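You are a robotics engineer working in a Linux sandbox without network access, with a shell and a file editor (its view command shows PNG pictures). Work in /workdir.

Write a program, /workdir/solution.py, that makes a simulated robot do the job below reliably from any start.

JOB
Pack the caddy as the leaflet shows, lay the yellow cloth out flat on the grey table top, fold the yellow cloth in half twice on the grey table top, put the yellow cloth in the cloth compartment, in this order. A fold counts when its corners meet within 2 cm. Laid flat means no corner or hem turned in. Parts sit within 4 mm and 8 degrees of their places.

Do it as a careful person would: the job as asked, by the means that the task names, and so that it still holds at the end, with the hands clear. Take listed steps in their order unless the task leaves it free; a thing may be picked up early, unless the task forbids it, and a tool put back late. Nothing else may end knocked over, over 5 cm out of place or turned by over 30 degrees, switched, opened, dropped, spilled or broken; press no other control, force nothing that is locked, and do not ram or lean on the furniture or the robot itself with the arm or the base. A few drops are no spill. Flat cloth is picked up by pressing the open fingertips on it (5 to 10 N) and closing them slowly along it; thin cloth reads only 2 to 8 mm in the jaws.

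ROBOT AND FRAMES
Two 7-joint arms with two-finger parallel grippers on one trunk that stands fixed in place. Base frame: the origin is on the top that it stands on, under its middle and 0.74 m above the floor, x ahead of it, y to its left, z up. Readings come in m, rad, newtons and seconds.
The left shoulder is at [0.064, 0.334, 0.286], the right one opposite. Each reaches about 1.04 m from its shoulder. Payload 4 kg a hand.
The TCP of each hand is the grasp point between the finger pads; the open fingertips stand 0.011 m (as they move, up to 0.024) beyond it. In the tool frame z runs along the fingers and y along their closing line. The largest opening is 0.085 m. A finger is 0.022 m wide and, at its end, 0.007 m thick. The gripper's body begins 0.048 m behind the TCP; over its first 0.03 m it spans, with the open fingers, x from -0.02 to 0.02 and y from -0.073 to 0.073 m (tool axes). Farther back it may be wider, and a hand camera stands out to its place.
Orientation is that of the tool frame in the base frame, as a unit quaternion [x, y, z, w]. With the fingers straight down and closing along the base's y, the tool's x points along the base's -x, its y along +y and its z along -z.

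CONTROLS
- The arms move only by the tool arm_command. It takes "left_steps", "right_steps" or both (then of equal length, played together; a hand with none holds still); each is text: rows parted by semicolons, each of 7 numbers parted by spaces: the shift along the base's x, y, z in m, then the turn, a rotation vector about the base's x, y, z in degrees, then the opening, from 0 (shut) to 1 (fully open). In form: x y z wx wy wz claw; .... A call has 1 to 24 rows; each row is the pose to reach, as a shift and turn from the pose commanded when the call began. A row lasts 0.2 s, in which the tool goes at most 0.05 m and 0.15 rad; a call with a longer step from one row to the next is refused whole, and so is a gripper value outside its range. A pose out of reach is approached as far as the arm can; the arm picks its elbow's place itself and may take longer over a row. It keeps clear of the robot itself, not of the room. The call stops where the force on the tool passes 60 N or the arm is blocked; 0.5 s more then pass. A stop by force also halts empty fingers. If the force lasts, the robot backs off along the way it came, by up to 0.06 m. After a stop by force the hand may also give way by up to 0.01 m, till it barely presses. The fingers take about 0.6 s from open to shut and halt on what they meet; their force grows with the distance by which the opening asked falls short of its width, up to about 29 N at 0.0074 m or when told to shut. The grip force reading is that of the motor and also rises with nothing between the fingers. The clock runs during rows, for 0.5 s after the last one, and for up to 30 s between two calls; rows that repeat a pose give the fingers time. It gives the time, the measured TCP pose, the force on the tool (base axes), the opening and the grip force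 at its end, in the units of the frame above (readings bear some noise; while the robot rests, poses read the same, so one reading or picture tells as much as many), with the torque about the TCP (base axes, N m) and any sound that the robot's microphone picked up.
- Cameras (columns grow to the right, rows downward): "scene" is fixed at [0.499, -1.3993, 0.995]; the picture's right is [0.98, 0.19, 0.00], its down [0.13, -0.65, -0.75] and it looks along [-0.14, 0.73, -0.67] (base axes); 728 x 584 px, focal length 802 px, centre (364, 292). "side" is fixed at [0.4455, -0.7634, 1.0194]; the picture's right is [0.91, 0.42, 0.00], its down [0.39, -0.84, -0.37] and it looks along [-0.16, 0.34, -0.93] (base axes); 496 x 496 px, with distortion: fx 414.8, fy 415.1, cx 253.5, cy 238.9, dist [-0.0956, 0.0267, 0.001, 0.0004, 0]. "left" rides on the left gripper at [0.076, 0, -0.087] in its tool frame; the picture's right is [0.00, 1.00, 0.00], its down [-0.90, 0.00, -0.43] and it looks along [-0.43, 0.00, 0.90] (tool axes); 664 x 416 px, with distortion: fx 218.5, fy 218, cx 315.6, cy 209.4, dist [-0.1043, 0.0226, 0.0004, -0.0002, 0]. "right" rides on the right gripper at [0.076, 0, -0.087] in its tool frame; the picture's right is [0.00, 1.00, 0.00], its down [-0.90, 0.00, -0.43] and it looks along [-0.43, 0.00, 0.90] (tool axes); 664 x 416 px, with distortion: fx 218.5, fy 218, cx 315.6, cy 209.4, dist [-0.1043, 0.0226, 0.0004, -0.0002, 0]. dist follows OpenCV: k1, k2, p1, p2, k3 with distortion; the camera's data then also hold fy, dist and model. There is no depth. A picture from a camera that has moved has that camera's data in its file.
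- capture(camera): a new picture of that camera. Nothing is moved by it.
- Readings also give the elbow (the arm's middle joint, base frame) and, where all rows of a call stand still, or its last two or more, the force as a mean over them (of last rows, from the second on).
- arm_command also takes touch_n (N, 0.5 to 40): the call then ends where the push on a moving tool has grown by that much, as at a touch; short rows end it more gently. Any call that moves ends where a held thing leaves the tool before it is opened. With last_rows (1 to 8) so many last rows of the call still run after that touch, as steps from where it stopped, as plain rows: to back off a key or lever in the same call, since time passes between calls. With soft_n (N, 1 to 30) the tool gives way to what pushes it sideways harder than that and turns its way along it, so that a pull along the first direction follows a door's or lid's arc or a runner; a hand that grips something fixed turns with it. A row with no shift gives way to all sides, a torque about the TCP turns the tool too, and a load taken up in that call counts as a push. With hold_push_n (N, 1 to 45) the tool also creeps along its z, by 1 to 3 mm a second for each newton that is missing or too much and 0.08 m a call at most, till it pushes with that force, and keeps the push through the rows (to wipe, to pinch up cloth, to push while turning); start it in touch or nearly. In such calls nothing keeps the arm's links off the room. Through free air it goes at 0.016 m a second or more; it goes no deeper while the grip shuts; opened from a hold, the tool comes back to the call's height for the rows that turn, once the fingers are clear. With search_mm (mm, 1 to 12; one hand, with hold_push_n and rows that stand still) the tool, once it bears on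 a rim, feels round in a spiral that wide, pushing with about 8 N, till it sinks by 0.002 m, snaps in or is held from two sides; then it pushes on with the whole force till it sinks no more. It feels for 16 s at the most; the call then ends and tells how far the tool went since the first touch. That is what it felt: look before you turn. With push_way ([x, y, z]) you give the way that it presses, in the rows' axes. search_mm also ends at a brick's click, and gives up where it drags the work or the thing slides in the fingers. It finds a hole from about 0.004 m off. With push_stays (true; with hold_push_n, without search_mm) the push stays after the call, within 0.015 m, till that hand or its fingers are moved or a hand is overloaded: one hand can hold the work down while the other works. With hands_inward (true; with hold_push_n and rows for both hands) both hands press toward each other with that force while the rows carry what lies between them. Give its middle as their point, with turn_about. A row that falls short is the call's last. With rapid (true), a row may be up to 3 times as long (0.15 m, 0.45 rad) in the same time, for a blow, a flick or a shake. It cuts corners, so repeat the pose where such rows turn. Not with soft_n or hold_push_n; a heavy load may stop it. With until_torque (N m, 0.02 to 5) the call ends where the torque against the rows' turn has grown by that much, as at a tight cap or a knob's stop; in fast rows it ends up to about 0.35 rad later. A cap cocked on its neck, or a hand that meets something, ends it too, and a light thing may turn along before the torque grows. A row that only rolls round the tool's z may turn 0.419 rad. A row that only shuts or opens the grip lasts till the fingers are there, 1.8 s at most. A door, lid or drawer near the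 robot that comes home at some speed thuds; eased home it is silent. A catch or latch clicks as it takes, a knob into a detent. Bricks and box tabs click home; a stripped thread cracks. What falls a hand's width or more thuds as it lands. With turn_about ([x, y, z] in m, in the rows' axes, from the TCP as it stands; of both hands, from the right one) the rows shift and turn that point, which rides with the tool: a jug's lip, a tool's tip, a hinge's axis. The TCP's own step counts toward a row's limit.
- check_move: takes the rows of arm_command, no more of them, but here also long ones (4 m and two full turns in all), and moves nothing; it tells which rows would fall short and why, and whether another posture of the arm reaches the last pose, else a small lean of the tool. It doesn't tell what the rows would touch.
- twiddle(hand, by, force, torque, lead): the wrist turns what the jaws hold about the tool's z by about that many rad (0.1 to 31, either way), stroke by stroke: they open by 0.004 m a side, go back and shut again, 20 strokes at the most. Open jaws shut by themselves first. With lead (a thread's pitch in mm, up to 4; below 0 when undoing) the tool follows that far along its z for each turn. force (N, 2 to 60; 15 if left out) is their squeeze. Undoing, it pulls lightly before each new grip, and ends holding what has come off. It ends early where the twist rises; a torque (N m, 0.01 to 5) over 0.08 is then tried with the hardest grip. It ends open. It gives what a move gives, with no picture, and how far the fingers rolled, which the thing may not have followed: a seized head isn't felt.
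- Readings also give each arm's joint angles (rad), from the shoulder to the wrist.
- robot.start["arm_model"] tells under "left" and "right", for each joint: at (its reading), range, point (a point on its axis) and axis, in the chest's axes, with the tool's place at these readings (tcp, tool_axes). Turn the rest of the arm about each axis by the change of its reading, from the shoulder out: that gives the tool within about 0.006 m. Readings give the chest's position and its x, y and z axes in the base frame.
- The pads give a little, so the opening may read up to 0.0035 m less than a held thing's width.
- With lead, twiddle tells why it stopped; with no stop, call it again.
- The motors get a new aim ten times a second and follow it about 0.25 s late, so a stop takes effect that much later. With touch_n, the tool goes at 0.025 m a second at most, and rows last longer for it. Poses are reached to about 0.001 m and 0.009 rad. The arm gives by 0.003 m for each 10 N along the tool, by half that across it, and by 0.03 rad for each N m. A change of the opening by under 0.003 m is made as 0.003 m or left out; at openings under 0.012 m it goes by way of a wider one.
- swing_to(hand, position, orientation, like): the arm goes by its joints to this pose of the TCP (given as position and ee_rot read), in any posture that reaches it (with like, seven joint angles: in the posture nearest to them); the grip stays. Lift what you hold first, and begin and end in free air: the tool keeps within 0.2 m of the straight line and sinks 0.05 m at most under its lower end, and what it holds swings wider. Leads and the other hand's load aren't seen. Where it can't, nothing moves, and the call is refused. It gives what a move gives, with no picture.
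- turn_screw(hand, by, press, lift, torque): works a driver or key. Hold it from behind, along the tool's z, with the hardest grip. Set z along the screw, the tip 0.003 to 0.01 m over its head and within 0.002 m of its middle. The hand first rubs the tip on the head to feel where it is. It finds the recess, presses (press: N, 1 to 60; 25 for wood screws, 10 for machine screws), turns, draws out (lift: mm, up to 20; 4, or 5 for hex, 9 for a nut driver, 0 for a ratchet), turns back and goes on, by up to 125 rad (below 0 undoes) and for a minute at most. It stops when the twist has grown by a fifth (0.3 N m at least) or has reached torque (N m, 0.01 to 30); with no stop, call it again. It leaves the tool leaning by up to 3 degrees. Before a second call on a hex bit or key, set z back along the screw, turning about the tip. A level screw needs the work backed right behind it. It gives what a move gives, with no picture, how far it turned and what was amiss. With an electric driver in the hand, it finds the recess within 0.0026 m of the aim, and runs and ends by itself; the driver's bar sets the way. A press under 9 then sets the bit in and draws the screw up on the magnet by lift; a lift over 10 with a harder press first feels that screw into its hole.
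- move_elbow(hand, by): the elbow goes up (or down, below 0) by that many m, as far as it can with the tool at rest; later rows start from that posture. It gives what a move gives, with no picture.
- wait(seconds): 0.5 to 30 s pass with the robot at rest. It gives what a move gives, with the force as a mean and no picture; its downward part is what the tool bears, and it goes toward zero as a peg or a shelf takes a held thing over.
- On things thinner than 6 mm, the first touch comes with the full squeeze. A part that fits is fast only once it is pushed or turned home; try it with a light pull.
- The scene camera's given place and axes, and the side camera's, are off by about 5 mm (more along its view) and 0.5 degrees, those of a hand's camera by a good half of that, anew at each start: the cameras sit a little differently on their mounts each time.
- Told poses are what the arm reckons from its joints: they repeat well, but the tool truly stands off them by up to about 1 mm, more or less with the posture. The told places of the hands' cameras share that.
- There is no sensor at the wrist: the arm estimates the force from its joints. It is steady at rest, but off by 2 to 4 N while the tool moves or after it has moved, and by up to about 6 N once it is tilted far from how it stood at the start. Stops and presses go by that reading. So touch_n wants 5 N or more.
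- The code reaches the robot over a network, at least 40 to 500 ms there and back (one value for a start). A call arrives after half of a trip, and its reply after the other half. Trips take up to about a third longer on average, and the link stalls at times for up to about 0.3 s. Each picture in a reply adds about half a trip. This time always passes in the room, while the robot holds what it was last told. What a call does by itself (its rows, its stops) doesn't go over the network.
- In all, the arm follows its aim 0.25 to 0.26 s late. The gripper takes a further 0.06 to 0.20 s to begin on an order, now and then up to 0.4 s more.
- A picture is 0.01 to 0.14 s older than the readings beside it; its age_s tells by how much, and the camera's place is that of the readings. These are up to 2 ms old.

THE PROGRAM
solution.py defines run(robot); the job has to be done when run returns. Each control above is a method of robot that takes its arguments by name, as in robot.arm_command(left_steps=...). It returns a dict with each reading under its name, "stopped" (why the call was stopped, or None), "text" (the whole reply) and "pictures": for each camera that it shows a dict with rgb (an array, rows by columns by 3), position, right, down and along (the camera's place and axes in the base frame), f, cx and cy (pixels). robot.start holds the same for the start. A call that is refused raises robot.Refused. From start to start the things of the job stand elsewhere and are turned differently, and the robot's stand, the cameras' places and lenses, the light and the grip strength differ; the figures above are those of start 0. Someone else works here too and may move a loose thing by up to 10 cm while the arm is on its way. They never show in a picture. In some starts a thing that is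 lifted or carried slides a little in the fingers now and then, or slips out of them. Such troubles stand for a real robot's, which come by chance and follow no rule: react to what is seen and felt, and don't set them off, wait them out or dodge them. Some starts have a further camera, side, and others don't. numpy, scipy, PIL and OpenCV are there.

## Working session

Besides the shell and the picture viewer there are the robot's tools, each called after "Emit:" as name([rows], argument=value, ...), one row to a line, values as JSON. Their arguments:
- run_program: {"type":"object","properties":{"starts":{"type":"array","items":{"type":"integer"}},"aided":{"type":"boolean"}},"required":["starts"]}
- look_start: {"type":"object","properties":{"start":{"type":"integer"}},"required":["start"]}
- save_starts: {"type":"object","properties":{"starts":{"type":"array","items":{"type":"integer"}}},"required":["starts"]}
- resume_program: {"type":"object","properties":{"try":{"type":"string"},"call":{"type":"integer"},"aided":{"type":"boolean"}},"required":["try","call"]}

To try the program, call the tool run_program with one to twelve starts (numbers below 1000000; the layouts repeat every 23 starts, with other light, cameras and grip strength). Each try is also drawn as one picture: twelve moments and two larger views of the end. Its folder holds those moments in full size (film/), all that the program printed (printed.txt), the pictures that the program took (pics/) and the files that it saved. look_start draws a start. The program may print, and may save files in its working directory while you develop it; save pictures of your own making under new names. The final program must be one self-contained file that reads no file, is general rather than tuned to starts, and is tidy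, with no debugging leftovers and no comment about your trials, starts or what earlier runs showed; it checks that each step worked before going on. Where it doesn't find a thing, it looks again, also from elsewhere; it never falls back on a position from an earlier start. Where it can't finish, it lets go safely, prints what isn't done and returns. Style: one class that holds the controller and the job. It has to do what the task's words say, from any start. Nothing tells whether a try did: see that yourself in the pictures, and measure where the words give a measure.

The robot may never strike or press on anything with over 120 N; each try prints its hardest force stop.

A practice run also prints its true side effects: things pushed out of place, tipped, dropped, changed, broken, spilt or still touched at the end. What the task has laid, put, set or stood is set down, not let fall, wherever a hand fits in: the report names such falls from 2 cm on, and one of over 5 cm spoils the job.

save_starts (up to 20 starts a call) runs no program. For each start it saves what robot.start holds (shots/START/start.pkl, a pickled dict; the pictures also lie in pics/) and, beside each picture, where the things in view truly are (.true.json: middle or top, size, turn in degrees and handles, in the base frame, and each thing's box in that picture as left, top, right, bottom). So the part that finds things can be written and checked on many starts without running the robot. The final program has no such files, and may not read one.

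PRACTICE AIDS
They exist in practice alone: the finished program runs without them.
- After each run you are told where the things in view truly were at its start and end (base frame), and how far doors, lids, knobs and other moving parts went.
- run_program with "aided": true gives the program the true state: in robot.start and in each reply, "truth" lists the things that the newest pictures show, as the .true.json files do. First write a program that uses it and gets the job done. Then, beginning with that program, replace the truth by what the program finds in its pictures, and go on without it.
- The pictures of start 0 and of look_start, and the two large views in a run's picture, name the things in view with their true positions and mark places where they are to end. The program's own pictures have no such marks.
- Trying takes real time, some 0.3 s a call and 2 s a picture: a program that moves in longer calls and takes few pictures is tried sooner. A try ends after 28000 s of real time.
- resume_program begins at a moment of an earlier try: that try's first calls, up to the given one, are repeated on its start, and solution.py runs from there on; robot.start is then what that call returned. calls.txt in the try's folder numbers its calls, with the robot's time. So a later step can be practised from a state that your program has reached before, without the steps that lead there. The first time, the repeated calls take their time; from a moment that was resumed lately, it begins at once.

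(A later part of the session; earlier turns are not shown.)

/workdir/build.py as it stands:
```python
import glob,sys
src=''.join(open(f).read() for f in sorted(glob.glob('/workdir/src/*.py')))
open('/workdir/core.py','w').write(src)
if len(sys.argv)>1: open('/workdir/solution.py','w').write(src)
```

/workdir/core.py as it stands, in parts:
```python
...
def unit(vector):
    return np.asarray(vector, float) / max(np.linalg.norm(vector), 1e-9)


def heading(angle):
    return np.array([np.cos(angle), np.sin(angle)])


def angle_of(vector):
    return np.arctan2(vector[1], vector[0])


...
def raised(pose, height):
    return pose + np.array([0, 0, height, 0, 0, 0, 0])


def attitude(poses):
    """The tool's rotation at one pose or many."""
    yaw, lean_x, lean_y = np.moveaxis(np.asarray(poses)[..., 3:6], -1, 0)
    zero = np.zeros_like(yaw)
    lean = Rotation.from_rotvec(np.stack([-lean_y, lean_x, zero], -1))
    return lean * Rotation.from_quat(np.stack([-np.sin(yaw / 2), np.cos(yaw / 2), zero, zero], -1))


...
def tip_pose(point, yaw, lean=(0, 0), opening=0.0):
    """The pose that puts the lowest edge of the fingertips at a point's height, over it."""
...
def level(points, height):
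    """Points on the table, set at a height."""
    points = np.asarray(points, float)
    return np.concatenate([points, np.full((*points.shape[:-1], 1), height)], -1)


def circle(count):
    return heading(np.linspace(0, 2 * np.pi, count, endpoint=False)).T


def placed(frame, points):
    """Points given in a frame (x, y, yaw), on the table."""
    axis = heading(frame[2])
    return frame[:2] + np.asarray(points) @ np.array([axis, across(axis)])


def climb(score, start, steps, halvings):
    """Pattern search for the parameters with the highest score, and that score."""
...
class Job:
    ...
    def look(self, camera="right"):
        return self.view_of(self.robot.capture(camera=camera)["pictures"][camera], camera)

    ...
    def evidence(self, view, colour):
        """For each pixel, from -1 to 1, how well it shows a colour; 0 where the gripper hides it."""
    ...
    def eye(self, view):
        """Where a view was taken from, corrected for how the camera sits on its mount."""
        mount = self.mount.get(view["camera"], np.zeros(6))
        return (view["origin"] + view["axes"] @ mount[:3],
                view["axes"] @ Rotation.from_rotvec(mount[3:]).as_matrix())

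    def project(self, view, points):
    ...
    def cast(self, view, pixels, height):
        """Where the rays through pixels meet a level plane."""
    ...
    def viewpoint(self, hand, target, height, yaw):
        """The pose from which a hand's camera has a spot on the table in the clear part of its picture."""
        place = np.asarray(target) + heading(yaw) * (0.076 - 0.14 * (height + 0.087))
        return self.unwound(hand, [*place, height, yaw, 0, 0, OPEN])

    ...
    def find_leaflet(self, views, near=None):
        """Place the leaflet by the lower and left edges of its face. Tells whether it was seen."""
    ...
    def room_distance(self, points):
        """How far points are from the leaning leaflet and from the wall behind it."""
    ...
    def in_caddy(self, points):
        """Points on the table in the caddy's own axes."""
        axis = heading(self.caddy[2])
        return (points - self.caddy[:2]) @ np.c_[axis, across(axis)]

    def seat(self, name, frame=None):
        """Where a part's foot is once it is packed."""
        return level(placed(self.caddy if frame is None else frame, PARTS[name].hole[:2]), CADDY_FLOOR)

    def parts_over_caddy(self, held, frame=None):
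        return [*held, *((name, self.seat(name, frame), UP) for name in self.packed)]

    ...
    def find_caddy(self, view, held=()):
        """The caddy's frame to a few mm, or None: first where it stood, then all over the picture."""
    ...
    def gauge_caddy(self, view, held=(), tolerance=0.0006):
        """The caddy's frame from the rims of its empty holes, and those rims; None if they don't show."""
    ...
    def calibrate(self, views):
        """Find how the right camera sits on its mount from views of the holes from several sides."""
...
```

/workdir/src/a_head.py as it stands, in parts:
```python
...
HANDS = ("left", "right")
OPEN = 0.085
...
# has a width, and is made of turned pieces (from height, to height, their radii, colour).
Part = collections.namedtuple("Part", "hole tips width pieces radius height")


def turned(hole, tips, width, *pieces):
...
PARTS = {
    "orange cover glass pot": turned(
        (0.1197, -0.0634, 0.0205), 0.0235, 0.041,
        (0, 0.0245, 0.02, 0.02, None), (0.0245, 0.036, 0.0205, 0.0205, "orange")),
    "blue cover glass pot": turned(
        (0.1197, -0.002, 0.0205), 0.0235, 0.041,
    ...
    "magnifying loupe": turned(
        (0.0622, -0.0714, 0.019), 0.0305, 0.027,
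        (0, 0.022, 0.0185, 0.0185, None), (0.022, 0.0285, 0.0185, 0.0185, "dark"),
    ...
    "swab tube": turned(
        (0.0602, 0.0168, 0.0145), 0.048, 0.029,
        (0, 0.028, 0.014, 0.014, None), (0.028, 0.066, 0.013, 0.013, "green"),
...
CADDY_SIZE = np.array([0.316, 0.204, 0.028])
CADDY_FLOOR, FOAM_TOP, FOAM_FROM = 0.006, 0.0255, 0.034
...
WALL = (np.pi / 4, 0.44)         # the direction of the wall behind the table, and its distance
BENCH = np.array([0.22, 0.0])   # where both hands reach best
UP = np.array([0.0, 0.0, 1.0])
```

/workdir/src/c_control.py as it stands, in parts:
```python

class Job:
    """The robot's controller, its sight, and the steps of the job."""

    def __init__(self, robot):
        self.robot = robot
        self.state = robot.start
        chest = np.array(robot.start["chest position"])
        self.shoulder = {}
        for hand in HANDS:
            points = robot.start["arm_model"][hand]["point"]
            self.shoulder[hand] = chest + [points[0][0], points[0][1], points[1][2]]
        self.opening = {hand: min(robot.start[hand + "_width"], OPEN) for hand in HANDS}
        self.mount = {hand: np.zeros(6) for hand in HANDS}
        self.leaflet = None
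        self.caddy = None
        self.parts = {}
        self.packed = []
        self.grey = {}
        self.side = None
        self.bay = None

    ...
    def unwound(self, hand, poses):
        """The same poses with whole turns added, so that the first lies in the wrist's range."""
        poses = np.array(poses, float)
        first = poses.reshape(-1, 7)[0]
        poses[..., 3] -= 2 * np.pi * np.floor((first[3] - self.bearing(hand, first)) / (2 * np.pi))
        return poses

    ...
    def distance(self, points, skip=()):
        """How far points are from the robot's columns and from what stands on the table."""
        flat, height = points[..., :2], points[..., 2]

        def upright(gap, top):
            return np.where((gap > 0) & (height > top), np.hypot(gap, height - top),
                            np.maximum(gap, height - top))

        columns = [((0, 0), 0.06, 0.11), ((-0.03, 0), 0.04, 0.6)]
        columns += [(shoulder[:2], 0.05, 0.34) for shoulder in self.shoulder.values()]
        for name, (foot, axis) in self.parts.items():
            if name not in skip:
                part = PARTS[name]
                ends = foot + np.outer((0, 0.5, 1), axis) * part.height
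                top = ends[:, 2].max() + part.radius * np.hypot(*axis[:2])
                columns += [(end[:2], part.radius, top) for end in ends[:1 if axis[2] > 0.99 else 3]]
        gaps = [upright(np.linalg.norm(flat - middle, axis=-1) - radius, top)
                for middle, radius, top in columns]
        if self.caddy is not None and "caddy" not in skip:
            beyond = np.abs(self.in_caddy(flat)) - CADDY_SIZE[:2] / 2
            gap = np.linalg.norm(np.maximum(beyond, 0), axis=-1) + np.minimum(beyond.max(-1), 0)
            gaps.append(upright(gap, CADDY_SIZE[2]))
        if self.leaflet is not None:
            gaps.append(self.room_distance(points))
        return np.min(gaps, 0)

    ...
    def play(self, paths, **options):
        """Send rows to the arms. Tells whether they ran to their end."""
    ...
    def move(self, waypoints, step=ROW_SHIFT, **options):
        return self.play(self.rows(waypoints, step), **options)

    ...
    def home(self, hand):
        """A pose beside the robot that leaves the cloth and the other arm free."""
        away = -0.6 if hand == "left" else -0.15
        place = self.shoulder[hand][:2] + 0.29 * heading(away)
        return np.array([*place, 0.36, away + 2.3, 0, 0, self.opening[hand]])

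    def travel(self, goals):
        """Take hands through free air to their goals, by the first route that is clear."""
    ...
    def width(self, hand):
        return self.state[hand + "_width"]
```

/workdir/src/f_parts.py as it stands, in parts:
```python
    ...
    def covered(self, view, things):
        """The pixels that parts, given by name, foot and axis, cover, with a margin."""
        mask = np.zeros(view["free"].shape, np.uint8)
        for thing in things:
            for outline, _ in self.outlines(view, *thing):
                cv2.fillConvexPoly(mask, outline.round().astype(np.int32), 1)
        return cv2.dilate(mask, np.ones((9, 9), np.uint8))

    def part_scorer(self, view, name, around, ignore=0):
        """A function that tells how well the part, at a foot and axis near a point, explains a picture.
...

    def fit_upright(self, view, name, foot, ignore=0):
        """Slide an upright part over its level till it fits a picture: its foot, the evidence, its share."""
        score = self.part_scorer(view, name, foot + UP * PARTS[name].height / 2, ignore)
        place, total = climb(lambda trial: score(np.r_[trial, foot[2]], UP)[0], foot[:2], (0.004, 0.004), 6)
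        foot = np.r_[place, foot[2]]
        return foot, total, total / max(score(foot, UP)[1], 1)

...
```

```bash
cd /workdir && python3 - <<'E'
s=open('src/f_parts.py').read()
a=s.index('    def fit_upright')
s=s[:a]+'''    def fit_part(self, view, name, foot, axis, ways, ignore=0):
        """Shift a part along given ways, and swing it if it lies, till it fits a picture."""
        part = PARTS[name]
        middle = foot + axis * part.height / 2
        score = self.part_scorer(view, name, middle, ignore)
        lying = axis[2] < 0.5

        def stance(values):
            swung = Rotation.from_rotvec(UP * values[-1] * 40).apply(axis) if lying else axis
            return middle + values[:len(ways)] @ ways - swung * part.height / 2, swung

        count = len(ways) + lying
        values, total = climb(lambda trial: score(*stance(trial))[0], np.zeros(count), [0.004] * count, 6)
        return Sighting(*stance(values), total, total / max(score(*stance(values))[1], 1))

    def caddy_pixels(self, view):
        """The pixels that the caddy covers."""
        corners = np.array([(1, 1), (1, -1), (-1, -1), (-1, 1)]) * (CADDY_SIZE[:2] / 2 + 0.003)
        rim = np.linspace(corners, np.roll(corners, -1, 0), 9, axis=1).reshape(-1, 2)
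        mask = np.zeros(view["free"].shape, np.uint8)
        for height in (0, CADDY_SIZE[2] / 2, CADDY_SIZE[2]):
            cv2.fillPoly(mask, [self.project(view, level(placed(self.caddy, rim), height)).astype(np.int32)], 1)
        return mask

    def support(self, place):
        """The height of what is under a spot: table, compartment or foam."""
        local = self.in_caddy(place)
        if (np.abs(local) > CADDY_SIZE[:2] / 2).any():
            return 0.0
        return FOAM_TOP if local[0] > FOAM_FROM else CADDY_FLOOR

    def on_table(self, place):
        """Whether a spot is in front of the leaflet and the wall, clear of the robot and in its reach."""
        reach = np.linalg.norm(place - self.shoulder["right"][:2])
        return (self.room_distance(level(place, 0.01)) > 0 and 0.06 < reach < 0.85
                and np.linalg.norm(place) > 0.08)

    def find_part(self, view, name, near=None, fallen=False):
        """Where a picture shows a part, or None. A part that has fallen may lie, also in the caddy."""
        part = PARTS[name]
        colour = next(piece[4] for piece in part.pieces if piece[4])
        rise = np.mean([piece[:2] for piece in part.pieces if piece[4] == colour])
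        ignore = self.covered(view, self.parts_over_caddy(()))
        if colour in ("blue", "dark") and not (fallen and self.in_caddy_view):
            ignore = ignore | self.caddy_pixels(view)
        mask = (self.evidence(view, colour) * (1 - ignore) > 0.3).astype(np.uint8)
        _, _, stats, middles = cv2.connectedComponentsWithStats(
            cv2.morphologyEx(mask, cv2.MORPH_CLOSE, np.ones((3, 3), np.uint8)))
        found = []
        for area, middle in zip(stats[1:, cv2.CC_STAT_AREA], middles[1:]):
            floor = self.support(self.cast(view, middle, FOAM_TOP + part.radius)[0]) if fallen else 0
            place = self.cast(view, middle, floor + rise)[0]
            pixel = (level(place, rise) - view["origin"]) @ view["axes"][:, 2] / view["focal"][0]
            if (not 0.08 < area * (pixel / part.radius) ** 2 < 20 or not self.on_table(place)
                    or near is not None and np.linalg.norm(place - near[:2]) > 0.16):
                continue
            away = unit(place - view["origin"][:2]) * part.radius
            guesses = [[(level(place + share * away, floor), UP) for share in (0, 0.4, 0.8)]]
            if fallen:
                spot = level(self.cast(view, middle, floor + part.radius)[0], floor + part.radius)
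                guesses.append([(spot - axis * rise, axis) for axis in level(circle(16), 0)])
            score = self.part_scorer(view, name, level(place, floor + rise), ignore)
            fits = [self.fit_part(view, name, *max(group, key=lambda guess: score(*guess)[0]), LEVEL_WAYS, ignore)
                    for group in guesses]
            best = max(fits, key=lambda fit: fit.total)
            if best.share > 0.45 and best.total > 0.35 * area:
                found.append(best)
        return max(found, key=lambda fit: fit.share, default=None)

    def note_parts(self, view):
        """Bring the places of the loose parts up to date. Gives the names of those that were seen."""
        seen = []
        for name in PARTS:
            if name not in self.packed and name != self.held:
                near = self.parts[name][0] if name in self.parts else None
                sighting = self.find_part(view, name, near, name in self.fallen)
                if sighting:
                    self.parts[name] = sighting[:2]
                    seen.append(name)
        return seen
'''
s=s.replace(" and not (fallen and self.in_caddy_view)","")
open('src/f_parts.py','w').write(s)

s=open('src/a_head.py').read()
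s=s.replace('''Part = collections.namedtuple("Part", "hole tips width pieces radius height")
''','''Part = collections.namedtuple("Part", "hole tips width pieces radius height")
Sighting = collections.namedtuple("Sighting", "foot axis total share")
''').replace('''UP = np.array([0.0, 0.0, 1.0])
''','''UP, LEVEL_WAYS = np.eye(3)[2], np.eye(3)[:2]
LOOK_HEIGHT = 0.36              # clear of everything on the table
# Spots to look at, along the wall and toward it, and the way to face, which together cover the table.
LOOKOUTS = ((0.62, -0.03, 90), (0.3, 0.12, 180), (0.8, -0.08, 120), (0.45, -0.12, 40), (0.7, 0.1, 330))
''').replace("0.0305, 0.027,","0.0305, 0.028,").replace("0.048, 0.029,","0.048, 0.0285,")
open('src/a_head.py','w').write(s)

s=open('src/c_control.py').read()
s=s.replace("        self.packed = []\n","        self.packed = []\n        self.fallen = set()\n        self.held = None\n")
s=s.replace('''        for name, (foot, axis) in self.parts.items():
            if name not in skip:''','''        for name, foot, axis in self.parts_over_caddy((name, *stance) for name, stance in self.parts.items()):
            if name not in skip:''')
open('src/c_control.py','w').write(s)
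E
cat > src/f_pack.py <<'E'

    # ---- Looking round ----

    def lookouts(self):
        """Pictures of the table from one place after another."""
        table = np.array([0, 0, WALL[0] - np.pi / 2])
        for along, toward, facing in LOOKOUTS:
            pose = self.viewpoint("right", placed(table, (along, toward)), LOOK_HEIGHT, table[2] + np.radians(facing))
            if self.travel({"right": pose}):
                yield self.look()

    def survey(self):
        """Find the caddy, the leaflet and the parts, and learn how the right camera sits."""
        self.rise(HANDS, LOOK_HEIGHT)
        self.travel({hand: self.home(hand) for hand in HANDS})
        views = []
        for view in self.lookouts():
            views.append(view)
            if self.caddy is None:
                self.caddy = self.find_caddy(view)
            if self.caddy is not None and len(views) > 1 and self.find_leaflet(views):
                break
        else:
            raise Unfinished("the caddy and the leaflet were not found")
        for view in views[::-1]:
            self.note_parts(view)
        close = []
        for turn in (225, 135, 45, 315, 180, 90):
            poses = [self.viewpoint("right", placed(self.caddy, (0.095, 0)), height, np.radians(turn))
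                     for height in (0.14, 0.17, 0.2, 0.24)]
            pose = next((pose for pose in poses if self.slack("right", pose)[0] > 0.02), None)
            if pose is not None and self.travel({"right": pose}):
                close.append(self.look())
            if len(close) >= 4 and self.calibrate(close):
                return
        if not self.calibrate(close):
            raise Unfinished("the caddy's holes could not be made out")

    def search_part(self, name):
        """Look for a part from higher up, then from the lookouts."""
        self.parts.pop(name, None)
        self.rise(["right"], 0.2)
        for view in itertools.chain([self.look()], self.lookouts()):
            frame = self.find_caddy(view)
            if frame is not None and np.linalg.norm(frame[:2] - self.caddy[:2]) > 0.012:
                self.caddy = frame
            if name in self.note_parts(view):
                return True
        return False

    # ---- Packing ----

    def grip_pose(self, name, yaw, pitch, opening):
        """The pose in which the right hand takes hold of a part where it now is."""
        part = PARTS[name]
        foot, axis = self.parts[name]
        if axis[2] > 0.5:
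            point = foot + axis * part.tips - level(heading(yaw), 0) * np.tan(pitch) * 0.004
        else:
            point = foot + axis * part.height / 2 - UP * (part.radius - 0.003)
            point[:2] -= heading(yaw) * np.tan(pitch) * part.radius / 2
        pose = tip_pose(point, yaw, heading(yaw) * pitch, part.width)
        pose[6] = opening
        return self.unwound("right", pose)

    def best_pose(self, poses, skip, rise):
        """Of poses for the right hand the one with the most room, also on the way down to it."""
        slack = np.min([self.slack("right", raised(poses, lift), skip) for lift in (0, rise / 2, rise)], 0)
        worth = (np.minimum(slack, 0.012) + 0.1 * np.minimum(slack, 0.04)
                 - 0.012 * np.linalg.norm(poses[:, 4:6], axis=1)
                 - 0.0004 * np.abs(poses[:, 3] - self.pose("right")[3]))
        return poses[worth.argmax()] if slack[worth.argmax()] > -0.008 else None

    def plan_grip(self, name):
        """A pose to take a part in. A lying one is taken leaning toward its top, to be stood up."""
        axis = self.parts[name][1]
        ways = itertools.product(np.radians(np.arange(0, 360, 10)), np.linspace(-0.6, 0.6, 13))
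        if axis[2] < 0.5:
            ways = [(angle_of(axis) + turn, np.cos(turn) * pitch)
                    for turn in (0, np.pi) for pitch in (0.7, 0.8, 0.9, 1.0)]
        opening = min(2 * PARTS[name].radius + 0.02, OPEN)
        return self.best_pose(np.array([self.grip_pose(name, *way, opening) for way in ways]), [name], 0.1)

    def approach(self, name):
        """Bring the open fingers round a part, following it if it is moved. Gives the pose, or None."""
        part = PARTS[name]
        for _ in range(6):
            if name not in self.parts and not self.search_part(name):
                return None
            foot = self.parts[name][0]
            grip = self.plan_grip(name)
            if grip is None:
                return None
            above = raised(grip, max(0.05, part.height - part.tips + 0.012 + part.radius * np.hypot(*grip[4:6])))
            self.rise(["right"], 0.15)
            if not (self.travel({"right": raised(above, max(0.15 - above[2], 0))}) and self.move({"right": above})):
                return None
            for lift, limit in ((above[2] - grip[2], 0.008), (0, 0.005)):
                if name not in self.note_parts(self.look()):
                    del self.parts[name]
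                    break
                if np.linalg.norm(self.parts[name][0] - foot) > limit:
                    break
                foot = self.parts[name][0]
                yaw = grip[3] if self.parts[name][1][2] > 0.5 else grip[3] + np.arcsin(
                    np.sin(angle_of(self.parts[name][1]) - grip[3]) * np.cos(angle_of(self.parts[name][1]) - grip[3]))
                grip = self.grip_pose(name, yaw, grip[4:6] @ heading(grip[3]), grip[6])
                if lift == 0:
                    return grip if self.move({"right": grip}) else None
                if not (self.move({"right": raised(grip, lift)}) and self.move({"right": grip}, 0.005, touch_n=10)):
                    break
            self.move({"right": raised(self.pose("right"), above[2] - grip[2])}, 0.02)
        return None

    def in_hand(self, hold):
        """Where a held part's foot and axis now are; a hold has them in the tool's axes."""
        pose = self.pose("right")
        return pose[:3] + attitude(pose).apply(hold[0]), attitude(pose).apply(hold[1])

    def holds(self):
        return self.width("right") > 0.015

    def take(self, name):
        """Pick a part up and lift it over the others. Gives the hold, or None."""
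        pose = self.approach(name)
        if pose is None:
            return None
        pose[6] = 0
        self.move({"right": pose})
        if not PARTS[name].width - 0.011 < self.width("right") < 2 * PARTS[name].radius + 0.004:
            self.release(0.02)
            return None
        pose = self.pose("right")
        foot, axis = self.parts.pop(name)
        hold = attitude(pose).inv().apply([foot - pose[:3], axis]) * (1, 0, 1)
        self.held = name
        if self.move({"right": [raised(pose, 0.02), raised(pose, 0.115 - foot[2])]}, 0.02) and self.holds():
            return hold
        return self.lose()

    def lose(self):
        """Note that the held part has left the fingers."""
        if self.holds():
            raise Unfinished(f"the arm was stopped with the {self.held} in its fingers")
        self.fallen.add(self.held)
        self.held = None
        self.robot.wait(seconds=1)

    def release(self, gap=0.008):
        pose = self.pose("right")
        pose[6] = min(max(self.width("right"), 2 * PARTS[self.held].radius if self.held == "air blower" else 0) + gap, OPEN)
        self.held = None
        self.move({"right": pose})
        self.move({"right": raised(pose, 0.1)}, 0.025)

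    def standing_poses(self, hold, foot):
        """Poses, at every yaw, that stand a held part upright on a spot, with the fingers just open."""
        pitch = np.arctan2(hold[1][0], -hold[1][2])
        poses = np.array([[0, 0, 0, yaw, *heading(yaw) * pitch, PARTS[self.held].width + 0.008]
                          for yaw in np.radians(np.arange(0, 360, 10))])
        poses[:, :3] = foot - attitude(poses).apply(hold[0])
        return np.array([self.unwound("right", pose) for pose in poses])

    def slid(self, view, hold):
        """The hold as it is after the part may have slid down in the fingers."""
        foot, axis = self.in_hand(hold)
        ignore = 0
        fit = self.fit_part(view, self.held, foot - axis * 0.003, axis, axis[None], ignore)
        drop = (foot - fit.foot) @ axis
        return hold - np.outer((np.clip(drop, 0, 0.025) * (fit.share > 0.4), 0), hold[1])

    def stand_on_table(self, hold):
        """Stand the held part on a free spot nearby, to take it afresh."""
        here = self.pose("right")[:2]
        spots = [here + step * way for step in (0, 0.04, 0.08, 0.12, 0.16, 0.2) for way in circle(12)]
        spots = [spot for spot in spots if self.distance(level(spot, 0.01)) > 0.05
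                 and 0.27 < np.linalg.norm(spot - self.shoulder["right"][:2]) < 0.55
                 and -0.12 < spot @ heading(WALL[0])]
        for spot in spots:
            pose = self.best_pose(self.standing_poses(hold, level(spot, 0)), [], 0.11)
            if pose is not None and self.slack("right", pose)[0] > 0.004:
                pose[6] = 0
                if not (self.travel({"right": raised(pose, 0.115)}) and self.move({"right": raised(pose, 0.025)}, 0.025)):
                    return self.lose()
                self.move({"right": raised(pose, -0.006)}, 0.003, touch_n=6)
                self.parts[self.held] = level(spot, 0), UP
                return self.release(0.014)
        raise Unfinished(f"there is no free spot for the {self.held}")

    def insert(self, hold):
        """Carry the held part to its hole and seat it. Tells whether it went in."""
        name = self.held
        for _ in range(3):
            pose = self.best_pose(self.standing_poses(hold, self.seat(name)), ["caddy"], 0.11)
            if pose is None:
                return False
            pose[6] = 0
            behind = raised(pose, 0.11)
            behind[:2] -= heading(pose[3]) * 0.04
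            if not (self.travel({"right": behind}) and self.holds()):
                return False
            view = self.look()
            hold = self.slid(view, hold)
            before = self.seat(name)
            held = [(name, *self.in_hand(hold))]
            frame = self.gauge_caddy(view, held)[0]
            if frame is None:
                frame = self.find_caddy(view, held)
            if frame is not None and np.linalg.norm(self.seat(name, frame) - before) > 0.003 * (frame is None):
                self.caddy = frame
            if np.linalg.norm(self.seat(name) - before) > 0.012:
                continue
            pose[:3] = self.seat(name) - attitude(pose).apply(hold[0])
            if not (self.move({"right": [raised(pose, 0.105), raised(pose, 0.035)]}, 0.025) and self.holds()):
                return False
            self.move({"right": raised(pose, -0.006)}, 0.003, touch_n=6)
            if self.pose("right")[2] - pose[2] > 0.011:
                self.play({"right": [self.pose("right")] * 2}, hold_push_n=9, search_mm=4, push_way=[0, 0, -1])
            if self.pose("right")[2] - pose[2] < 0.011:
                return self.holds()
            self.move({"right": raised(self.pose("right"), 0.09)}, 0.02)
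        return False

    def seated(self, name, view):
        """Whether a picture shows a part down in its hole."""
        others = [thing for thing in self.parts_over_caddy(()) if thing[0] != name
                  and np.linalg.norm(thing[1] - view["origin"]) < np.linalg.norm(self.seat(name) - view["origin"])]
        fit = self.fit_part(view, name, self.seat(name), UP, LEVEL_WAYS, self.covered(view, others))
        self.last_fit = fit
        return fit.share > 0.3 and np.linalg.norm(fit.foot - self.seat(name)) < 0.006

    def pack_part(self, name):
        for _ in range(6):
            hold = self.take(name)
            if hold is None:
                continue
            upright = self.in_hand(hold)[1][2] > 0.5
            if upright and self.insert(hold):
                self.release()
                self.packed.append(name)
                view = self.look()
                frame = self.gauge_caddy(view)[0]
                self.caddy = self.caddy if frame is None else frame
                if self.seated(name, view):
                    return
                self.packed.remove(name)
                self.fallen.add(name)
            elif self.holds():
                self.stand_on_table(hold)
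            else:
                self.lose()
        raise Unfinished(f"the {name} could not be packed")
E
python3 - <<'E'
s=open('/workdir/src/c_control.py').read()
s=s.replace('''class Job:
''','''class Unfinished(Exception):
    """A step of the job could not be done."""


class Job:
''',1)
open('/workdir/src/c_control.py','w').write(s)
E
python3 build.py; python3 -c "import core"
```

```text
(no output)
```

```bash
cd /workdir && ls && cat build.py && wc -l src/*.py && cat src/a_head.py src/b_geom.py
```

```text
__pycache__
aid.py
build.py
core.py
crop.py
dev.py
m1.py
mont.py
off.py
pick.py
pics
runs
shots
show.py
solution.py
src
start0
t1.py
t2.py
t3.py
t4.py
t5.py
t6.py
top.py
v
import glob,sys
src=''.join(open(f).read() for f in sorted(glob.glob('/workdir/src/*.py')))
open('/workdir/core.py','w').write(src)
if len(sys.argv)>1: open('/workdir/solution.py','w').write(src)
   86 src/a_head.py
   80 src/b_geom.py
  212 src/c_control.py
  101 src/d_sight.py
  156 src/e_room.py
  252 src/f_pack.py
  135 src/f_parts.py
  152 src/g_cloth.py
    4 src/z_tail.py
 1178 total
"""Pack the optics caddy, lay the cloth out flat, fold it twice and stow it.

A pose is the array [x, y, z, yaw, lean_x, lean_y, opening] of a hand's TCP. At yaw 0 the fingers
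point down and close along y, and the hand's camera looks ahead along x. The lean is the angle by
which the wrist is tipped away from the vertical, as a vector on the table.
"""
import collections
import itertools

import cv2
import numpy as np
from scipy import ndimage, optimize
from scipy.spatial.transform import Rotation

HANDS = ("left", "right")
OPEN = 0.085
UPPER_ARM, FOREARM, HAND_LENGTH = 0.42, 0.314, 0.31
TIP = 0.024                     # shut fingertips stand this far beyond the TCP
FINGER_WIDTH = 0.022
ROW_SHIFT, ROW_TURN, ROWS_A_CALL = 0.047, 0.14, 24

# The hand as balls in the tool frame: x, y, z, radius, growth of y with the opening.
HAND_BALLS = np.array(
    [(0, s * y, z, r, s * k) for s in (1, -1) for y, z, r, k in (
        (0.003, 0.008, 0.011, 0.5), (0.008, -0.015, 0.014, 0.5),
        (0.022, -0.04, 0.019, 0.33), (0.043, -0.068, 0.021, 0.1))]
    + [(0, 0, -0.09, 0.04, 0), (0, 0, -0.135, 0.046, 0), (0, 0, -0.19, 0.046, 0),
       (0, 0, -0.25, 0.048, 0), (0, 0, -0.31, 0.052, 0), (-0.035, 0, -0.1, 0.028, 0),
       (0.075, 0, -0.1, 0.028, 0), (0.055, 0.02, -0.16, 0.032, 0),
       (0.055, -0.02, -0.16, 0.032, 0)])

# Colours, once the table is made neutral: hue and its tolerance in degrees, usual saturation.
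COLOURS = {"red": (6, 10, 0.7), "orange": (23, 7, 0.66), "tan": (31, 7, 0.48),
           "yellow": (46, 10, 0.66), "green": (124, 25, 0.42), "teal": (177, 20, 0.36),
           "glass": (211, 10, 0.4), "blue": (223, 14, 0.52), "paper": (35, 25, 0.1)}

# A part has a hole in the caddy (x, y, radius), is held with the fingertips at a height where it
# has a width, and is made of turned pieces (from height, to height, their radii, colour).
Part = collections.namedtuple("Part", "hole tips width pieces radius height")
Sighting = collections.namedtuple("Sighting", "foot axis total share")


def turned(hole, tips, width, *pieces):
    return Part(np.array(hole), tips, width, pieces,
                max(piece[3] for piece in pieces), pieces[-1][1])


# The leaflet's steps in their order.
PARTS = {
    "orange cover glass pot": turned(
        (0.1197, -0.0634, 0.0205), 0.0235, 0.041,
        (0, 0.0245, 0.02, 0.02, None), (0.0245, 0.036, 0.0205, 0.0205, "orange")),
    "blue cover glass pot": turned(
        (0.1197, -0.002, 0.0205), 0.0235, 0.041,
        (0, 0.025, 0.02, 0.02, None), (0.025, 0.036, 0.0205, 0.0205, "blue")),
    "magnifying loupe": turned(
        (0.0622, -0.0714, 0.019), 0.0305, 0.028,
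        (0, 0.022, 0.0185, 0.0185, None), (0.022, 0.0285, 0.0185, 0.0185, "dark"),
        (0.0285, 0.044, 0.0132, 0.0132, "dark"), (0.044, 0.044, 0.011, 0.011, "glass")),
    "lens brush": turned(
        (0.0602, -0.0298, 0.0115), 0.025, 0.022,
        (0, 0.0405, 0.0104, 0.0104, "tan"), (0.0405, 0.048, 0.0065, 0.0065, None),
        (0.048, 0.0685, 0.0065, 0.0085, "dark"), (0.0685, 0.074, 0.0085, 0.0075, "dark")),
    "swab tube": turned(
        (0.0602, 0.0168, 0.0145), 0.048, 0.0285,
        (0, 0.028, 0.014, 0.014, None), (0.028, 0.066, 0.013, 0.013, "green"),
        (0.066, 0.08, 0.014, 0.014, "green")),
    "lens cleaner bottle": turned(
        (0.0602, 0.0673, 0.0175), 0.036, 0.034,
        (0, 0.0223, 0.017, 0.017, None), (0.0223, 0.0528, 0.016, 0.016, "teal"),
        (0.0528, 0.062, 0.016, 0.016, None), (0.062, 0.088, 0.0095, 0.0095, None)),
    "air blower": turned(
        (0.1177, 0.0614, 0.0225), 0.024, 0.048,
        (0, 0.015, 0.0208, 0.0228, "red"), (0.015, 0.033, 0.0228, 0.024, "red"),
        (0.033, 0.05, 0.024, 0.0215, "red"), (0.05, 0.0705, 0.0215, 0.008, "red"),
        (0.0705, 0.098, 0.0045, 0.0018, "dark")),
}
CADDY_SIZE = np.array([0.316, 0.204, 0.028])
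CADDY_FLOOR, FOAM_TOP, FOAM_FROM = 0.006, 0.0255, 0.034
LEAFLET_SIZE, LEAFLET_LEAN = np.array([0.42, 0.193, 0.265]), np.radians(26)
WALL = (np.pi / 4, 0.44)         # the direction of the wall behind the table, and its distance
BENCH = np.array([0.22, 0.0])   # where both hands reach best
UP, LEVEL_WAYS = np.eye(3)[2], np.eye(3)[:2]
LOOK_HEIGHT = 0.36              # clear of everything on the table
# Spots to look at, along the wall and toward it, and the way to face, which together cover the table.
LOOKOUTS = ((0.62, -0.03, 90), (0.3, 0.12, 180), (0.8, -0.08, 120), (0.45, -0.12, 40), (0.7, 0.1, 330))


def unit(vector):
    return np.asarray(vector, float) / max(np.linalg.norm(vector), 1e-9)


def heading(angle):
    return np.array([np.cos(angle), np.sin(angle)])


def angle_of(vector):
    return np.arctan2(vector[1], vector[0])


def across(vector):
    return np.array([-vector[1], vector[0]])


def raised(pose, height):
    return pose + np.array([0, 0, height, 0, 0, 0, 0])


def attitude(poses):
    """The tool's rotation at one pose or many."""
    yaw, lean_x, lean_y = np.moveaxis(np.asarray(poses)[..., 3:6], -1, 0)
    zero = np.zeros_like(yaw)
    lean = Rotation.from_rotvec(np.stack([-lean_y, lean_x, zero], -1))
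    return lean * Rotation.from_quat(np.stack([-np.sin(yaw / 2), np.cos(yaw / 2), zero, zero], -1))


def tip_reach(opening):
    """How far the fingertips stand beyond the TCP; they swing on links as they open."""
    link = 0.0571
    return TIP - link * (1 - np.sqrt(1 - (opening / 2 / link - 0.094) ** 2))


def tip_pose(point, yaw, lean=(0, 0), opening=0.0):
    """The pose that puts the lowest edge of the fingertips at a point's height, over it."""
    pose = np.array([*point, yaw, *lean, opening], float)
    turn = attitude(pose).as_matrix()
    pose[:3] -= turn[:, 2] * tip_reach(opening)
    pose[2] += abs(turn[2, 0]) * FINGER_WIDTH / 2 + abs(turn[2, 1]) * opening / 2
    return pose


def tip_of(pose):
    return pose[:3] + attitude(pose).apply([0, 0, tip_reach(pose[6])])


def level(points, height):
    """Points on the table, set at a height."""
    points = np.asarray(points, float)
    return np.concatenate([points, np.full((*points.shape[:-1], 1), height)], -1)


def circle(count):
    return heading(np.linspace(0, 2 * np.pi, count, endpoint=False)).T


def placed(frame, points):
    """Points given in a frame (x, y, yaw), on the table."""
    axis = heading(frame[2])
    return frame[:2] + np.asarray(points) @ np.array([axis, across(axis)])


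def climb(score, start, steps, halvings):
    """Pattern search for the parameters with the highest score, and that score."""
    best, value = np.array(start, float), score(np.array(start, float))
    moves = np.concatenate([np.diag(steps), -np.diag(steps)])
    for _ in range(halvings):
        for _ in range(12):
            before = value
            for move in moves:
                trial = score(best + move)
                if trial > value:
                    best, value = best + move, trial
            if value == before:
                break
        moves /= 2
    return best, value
```

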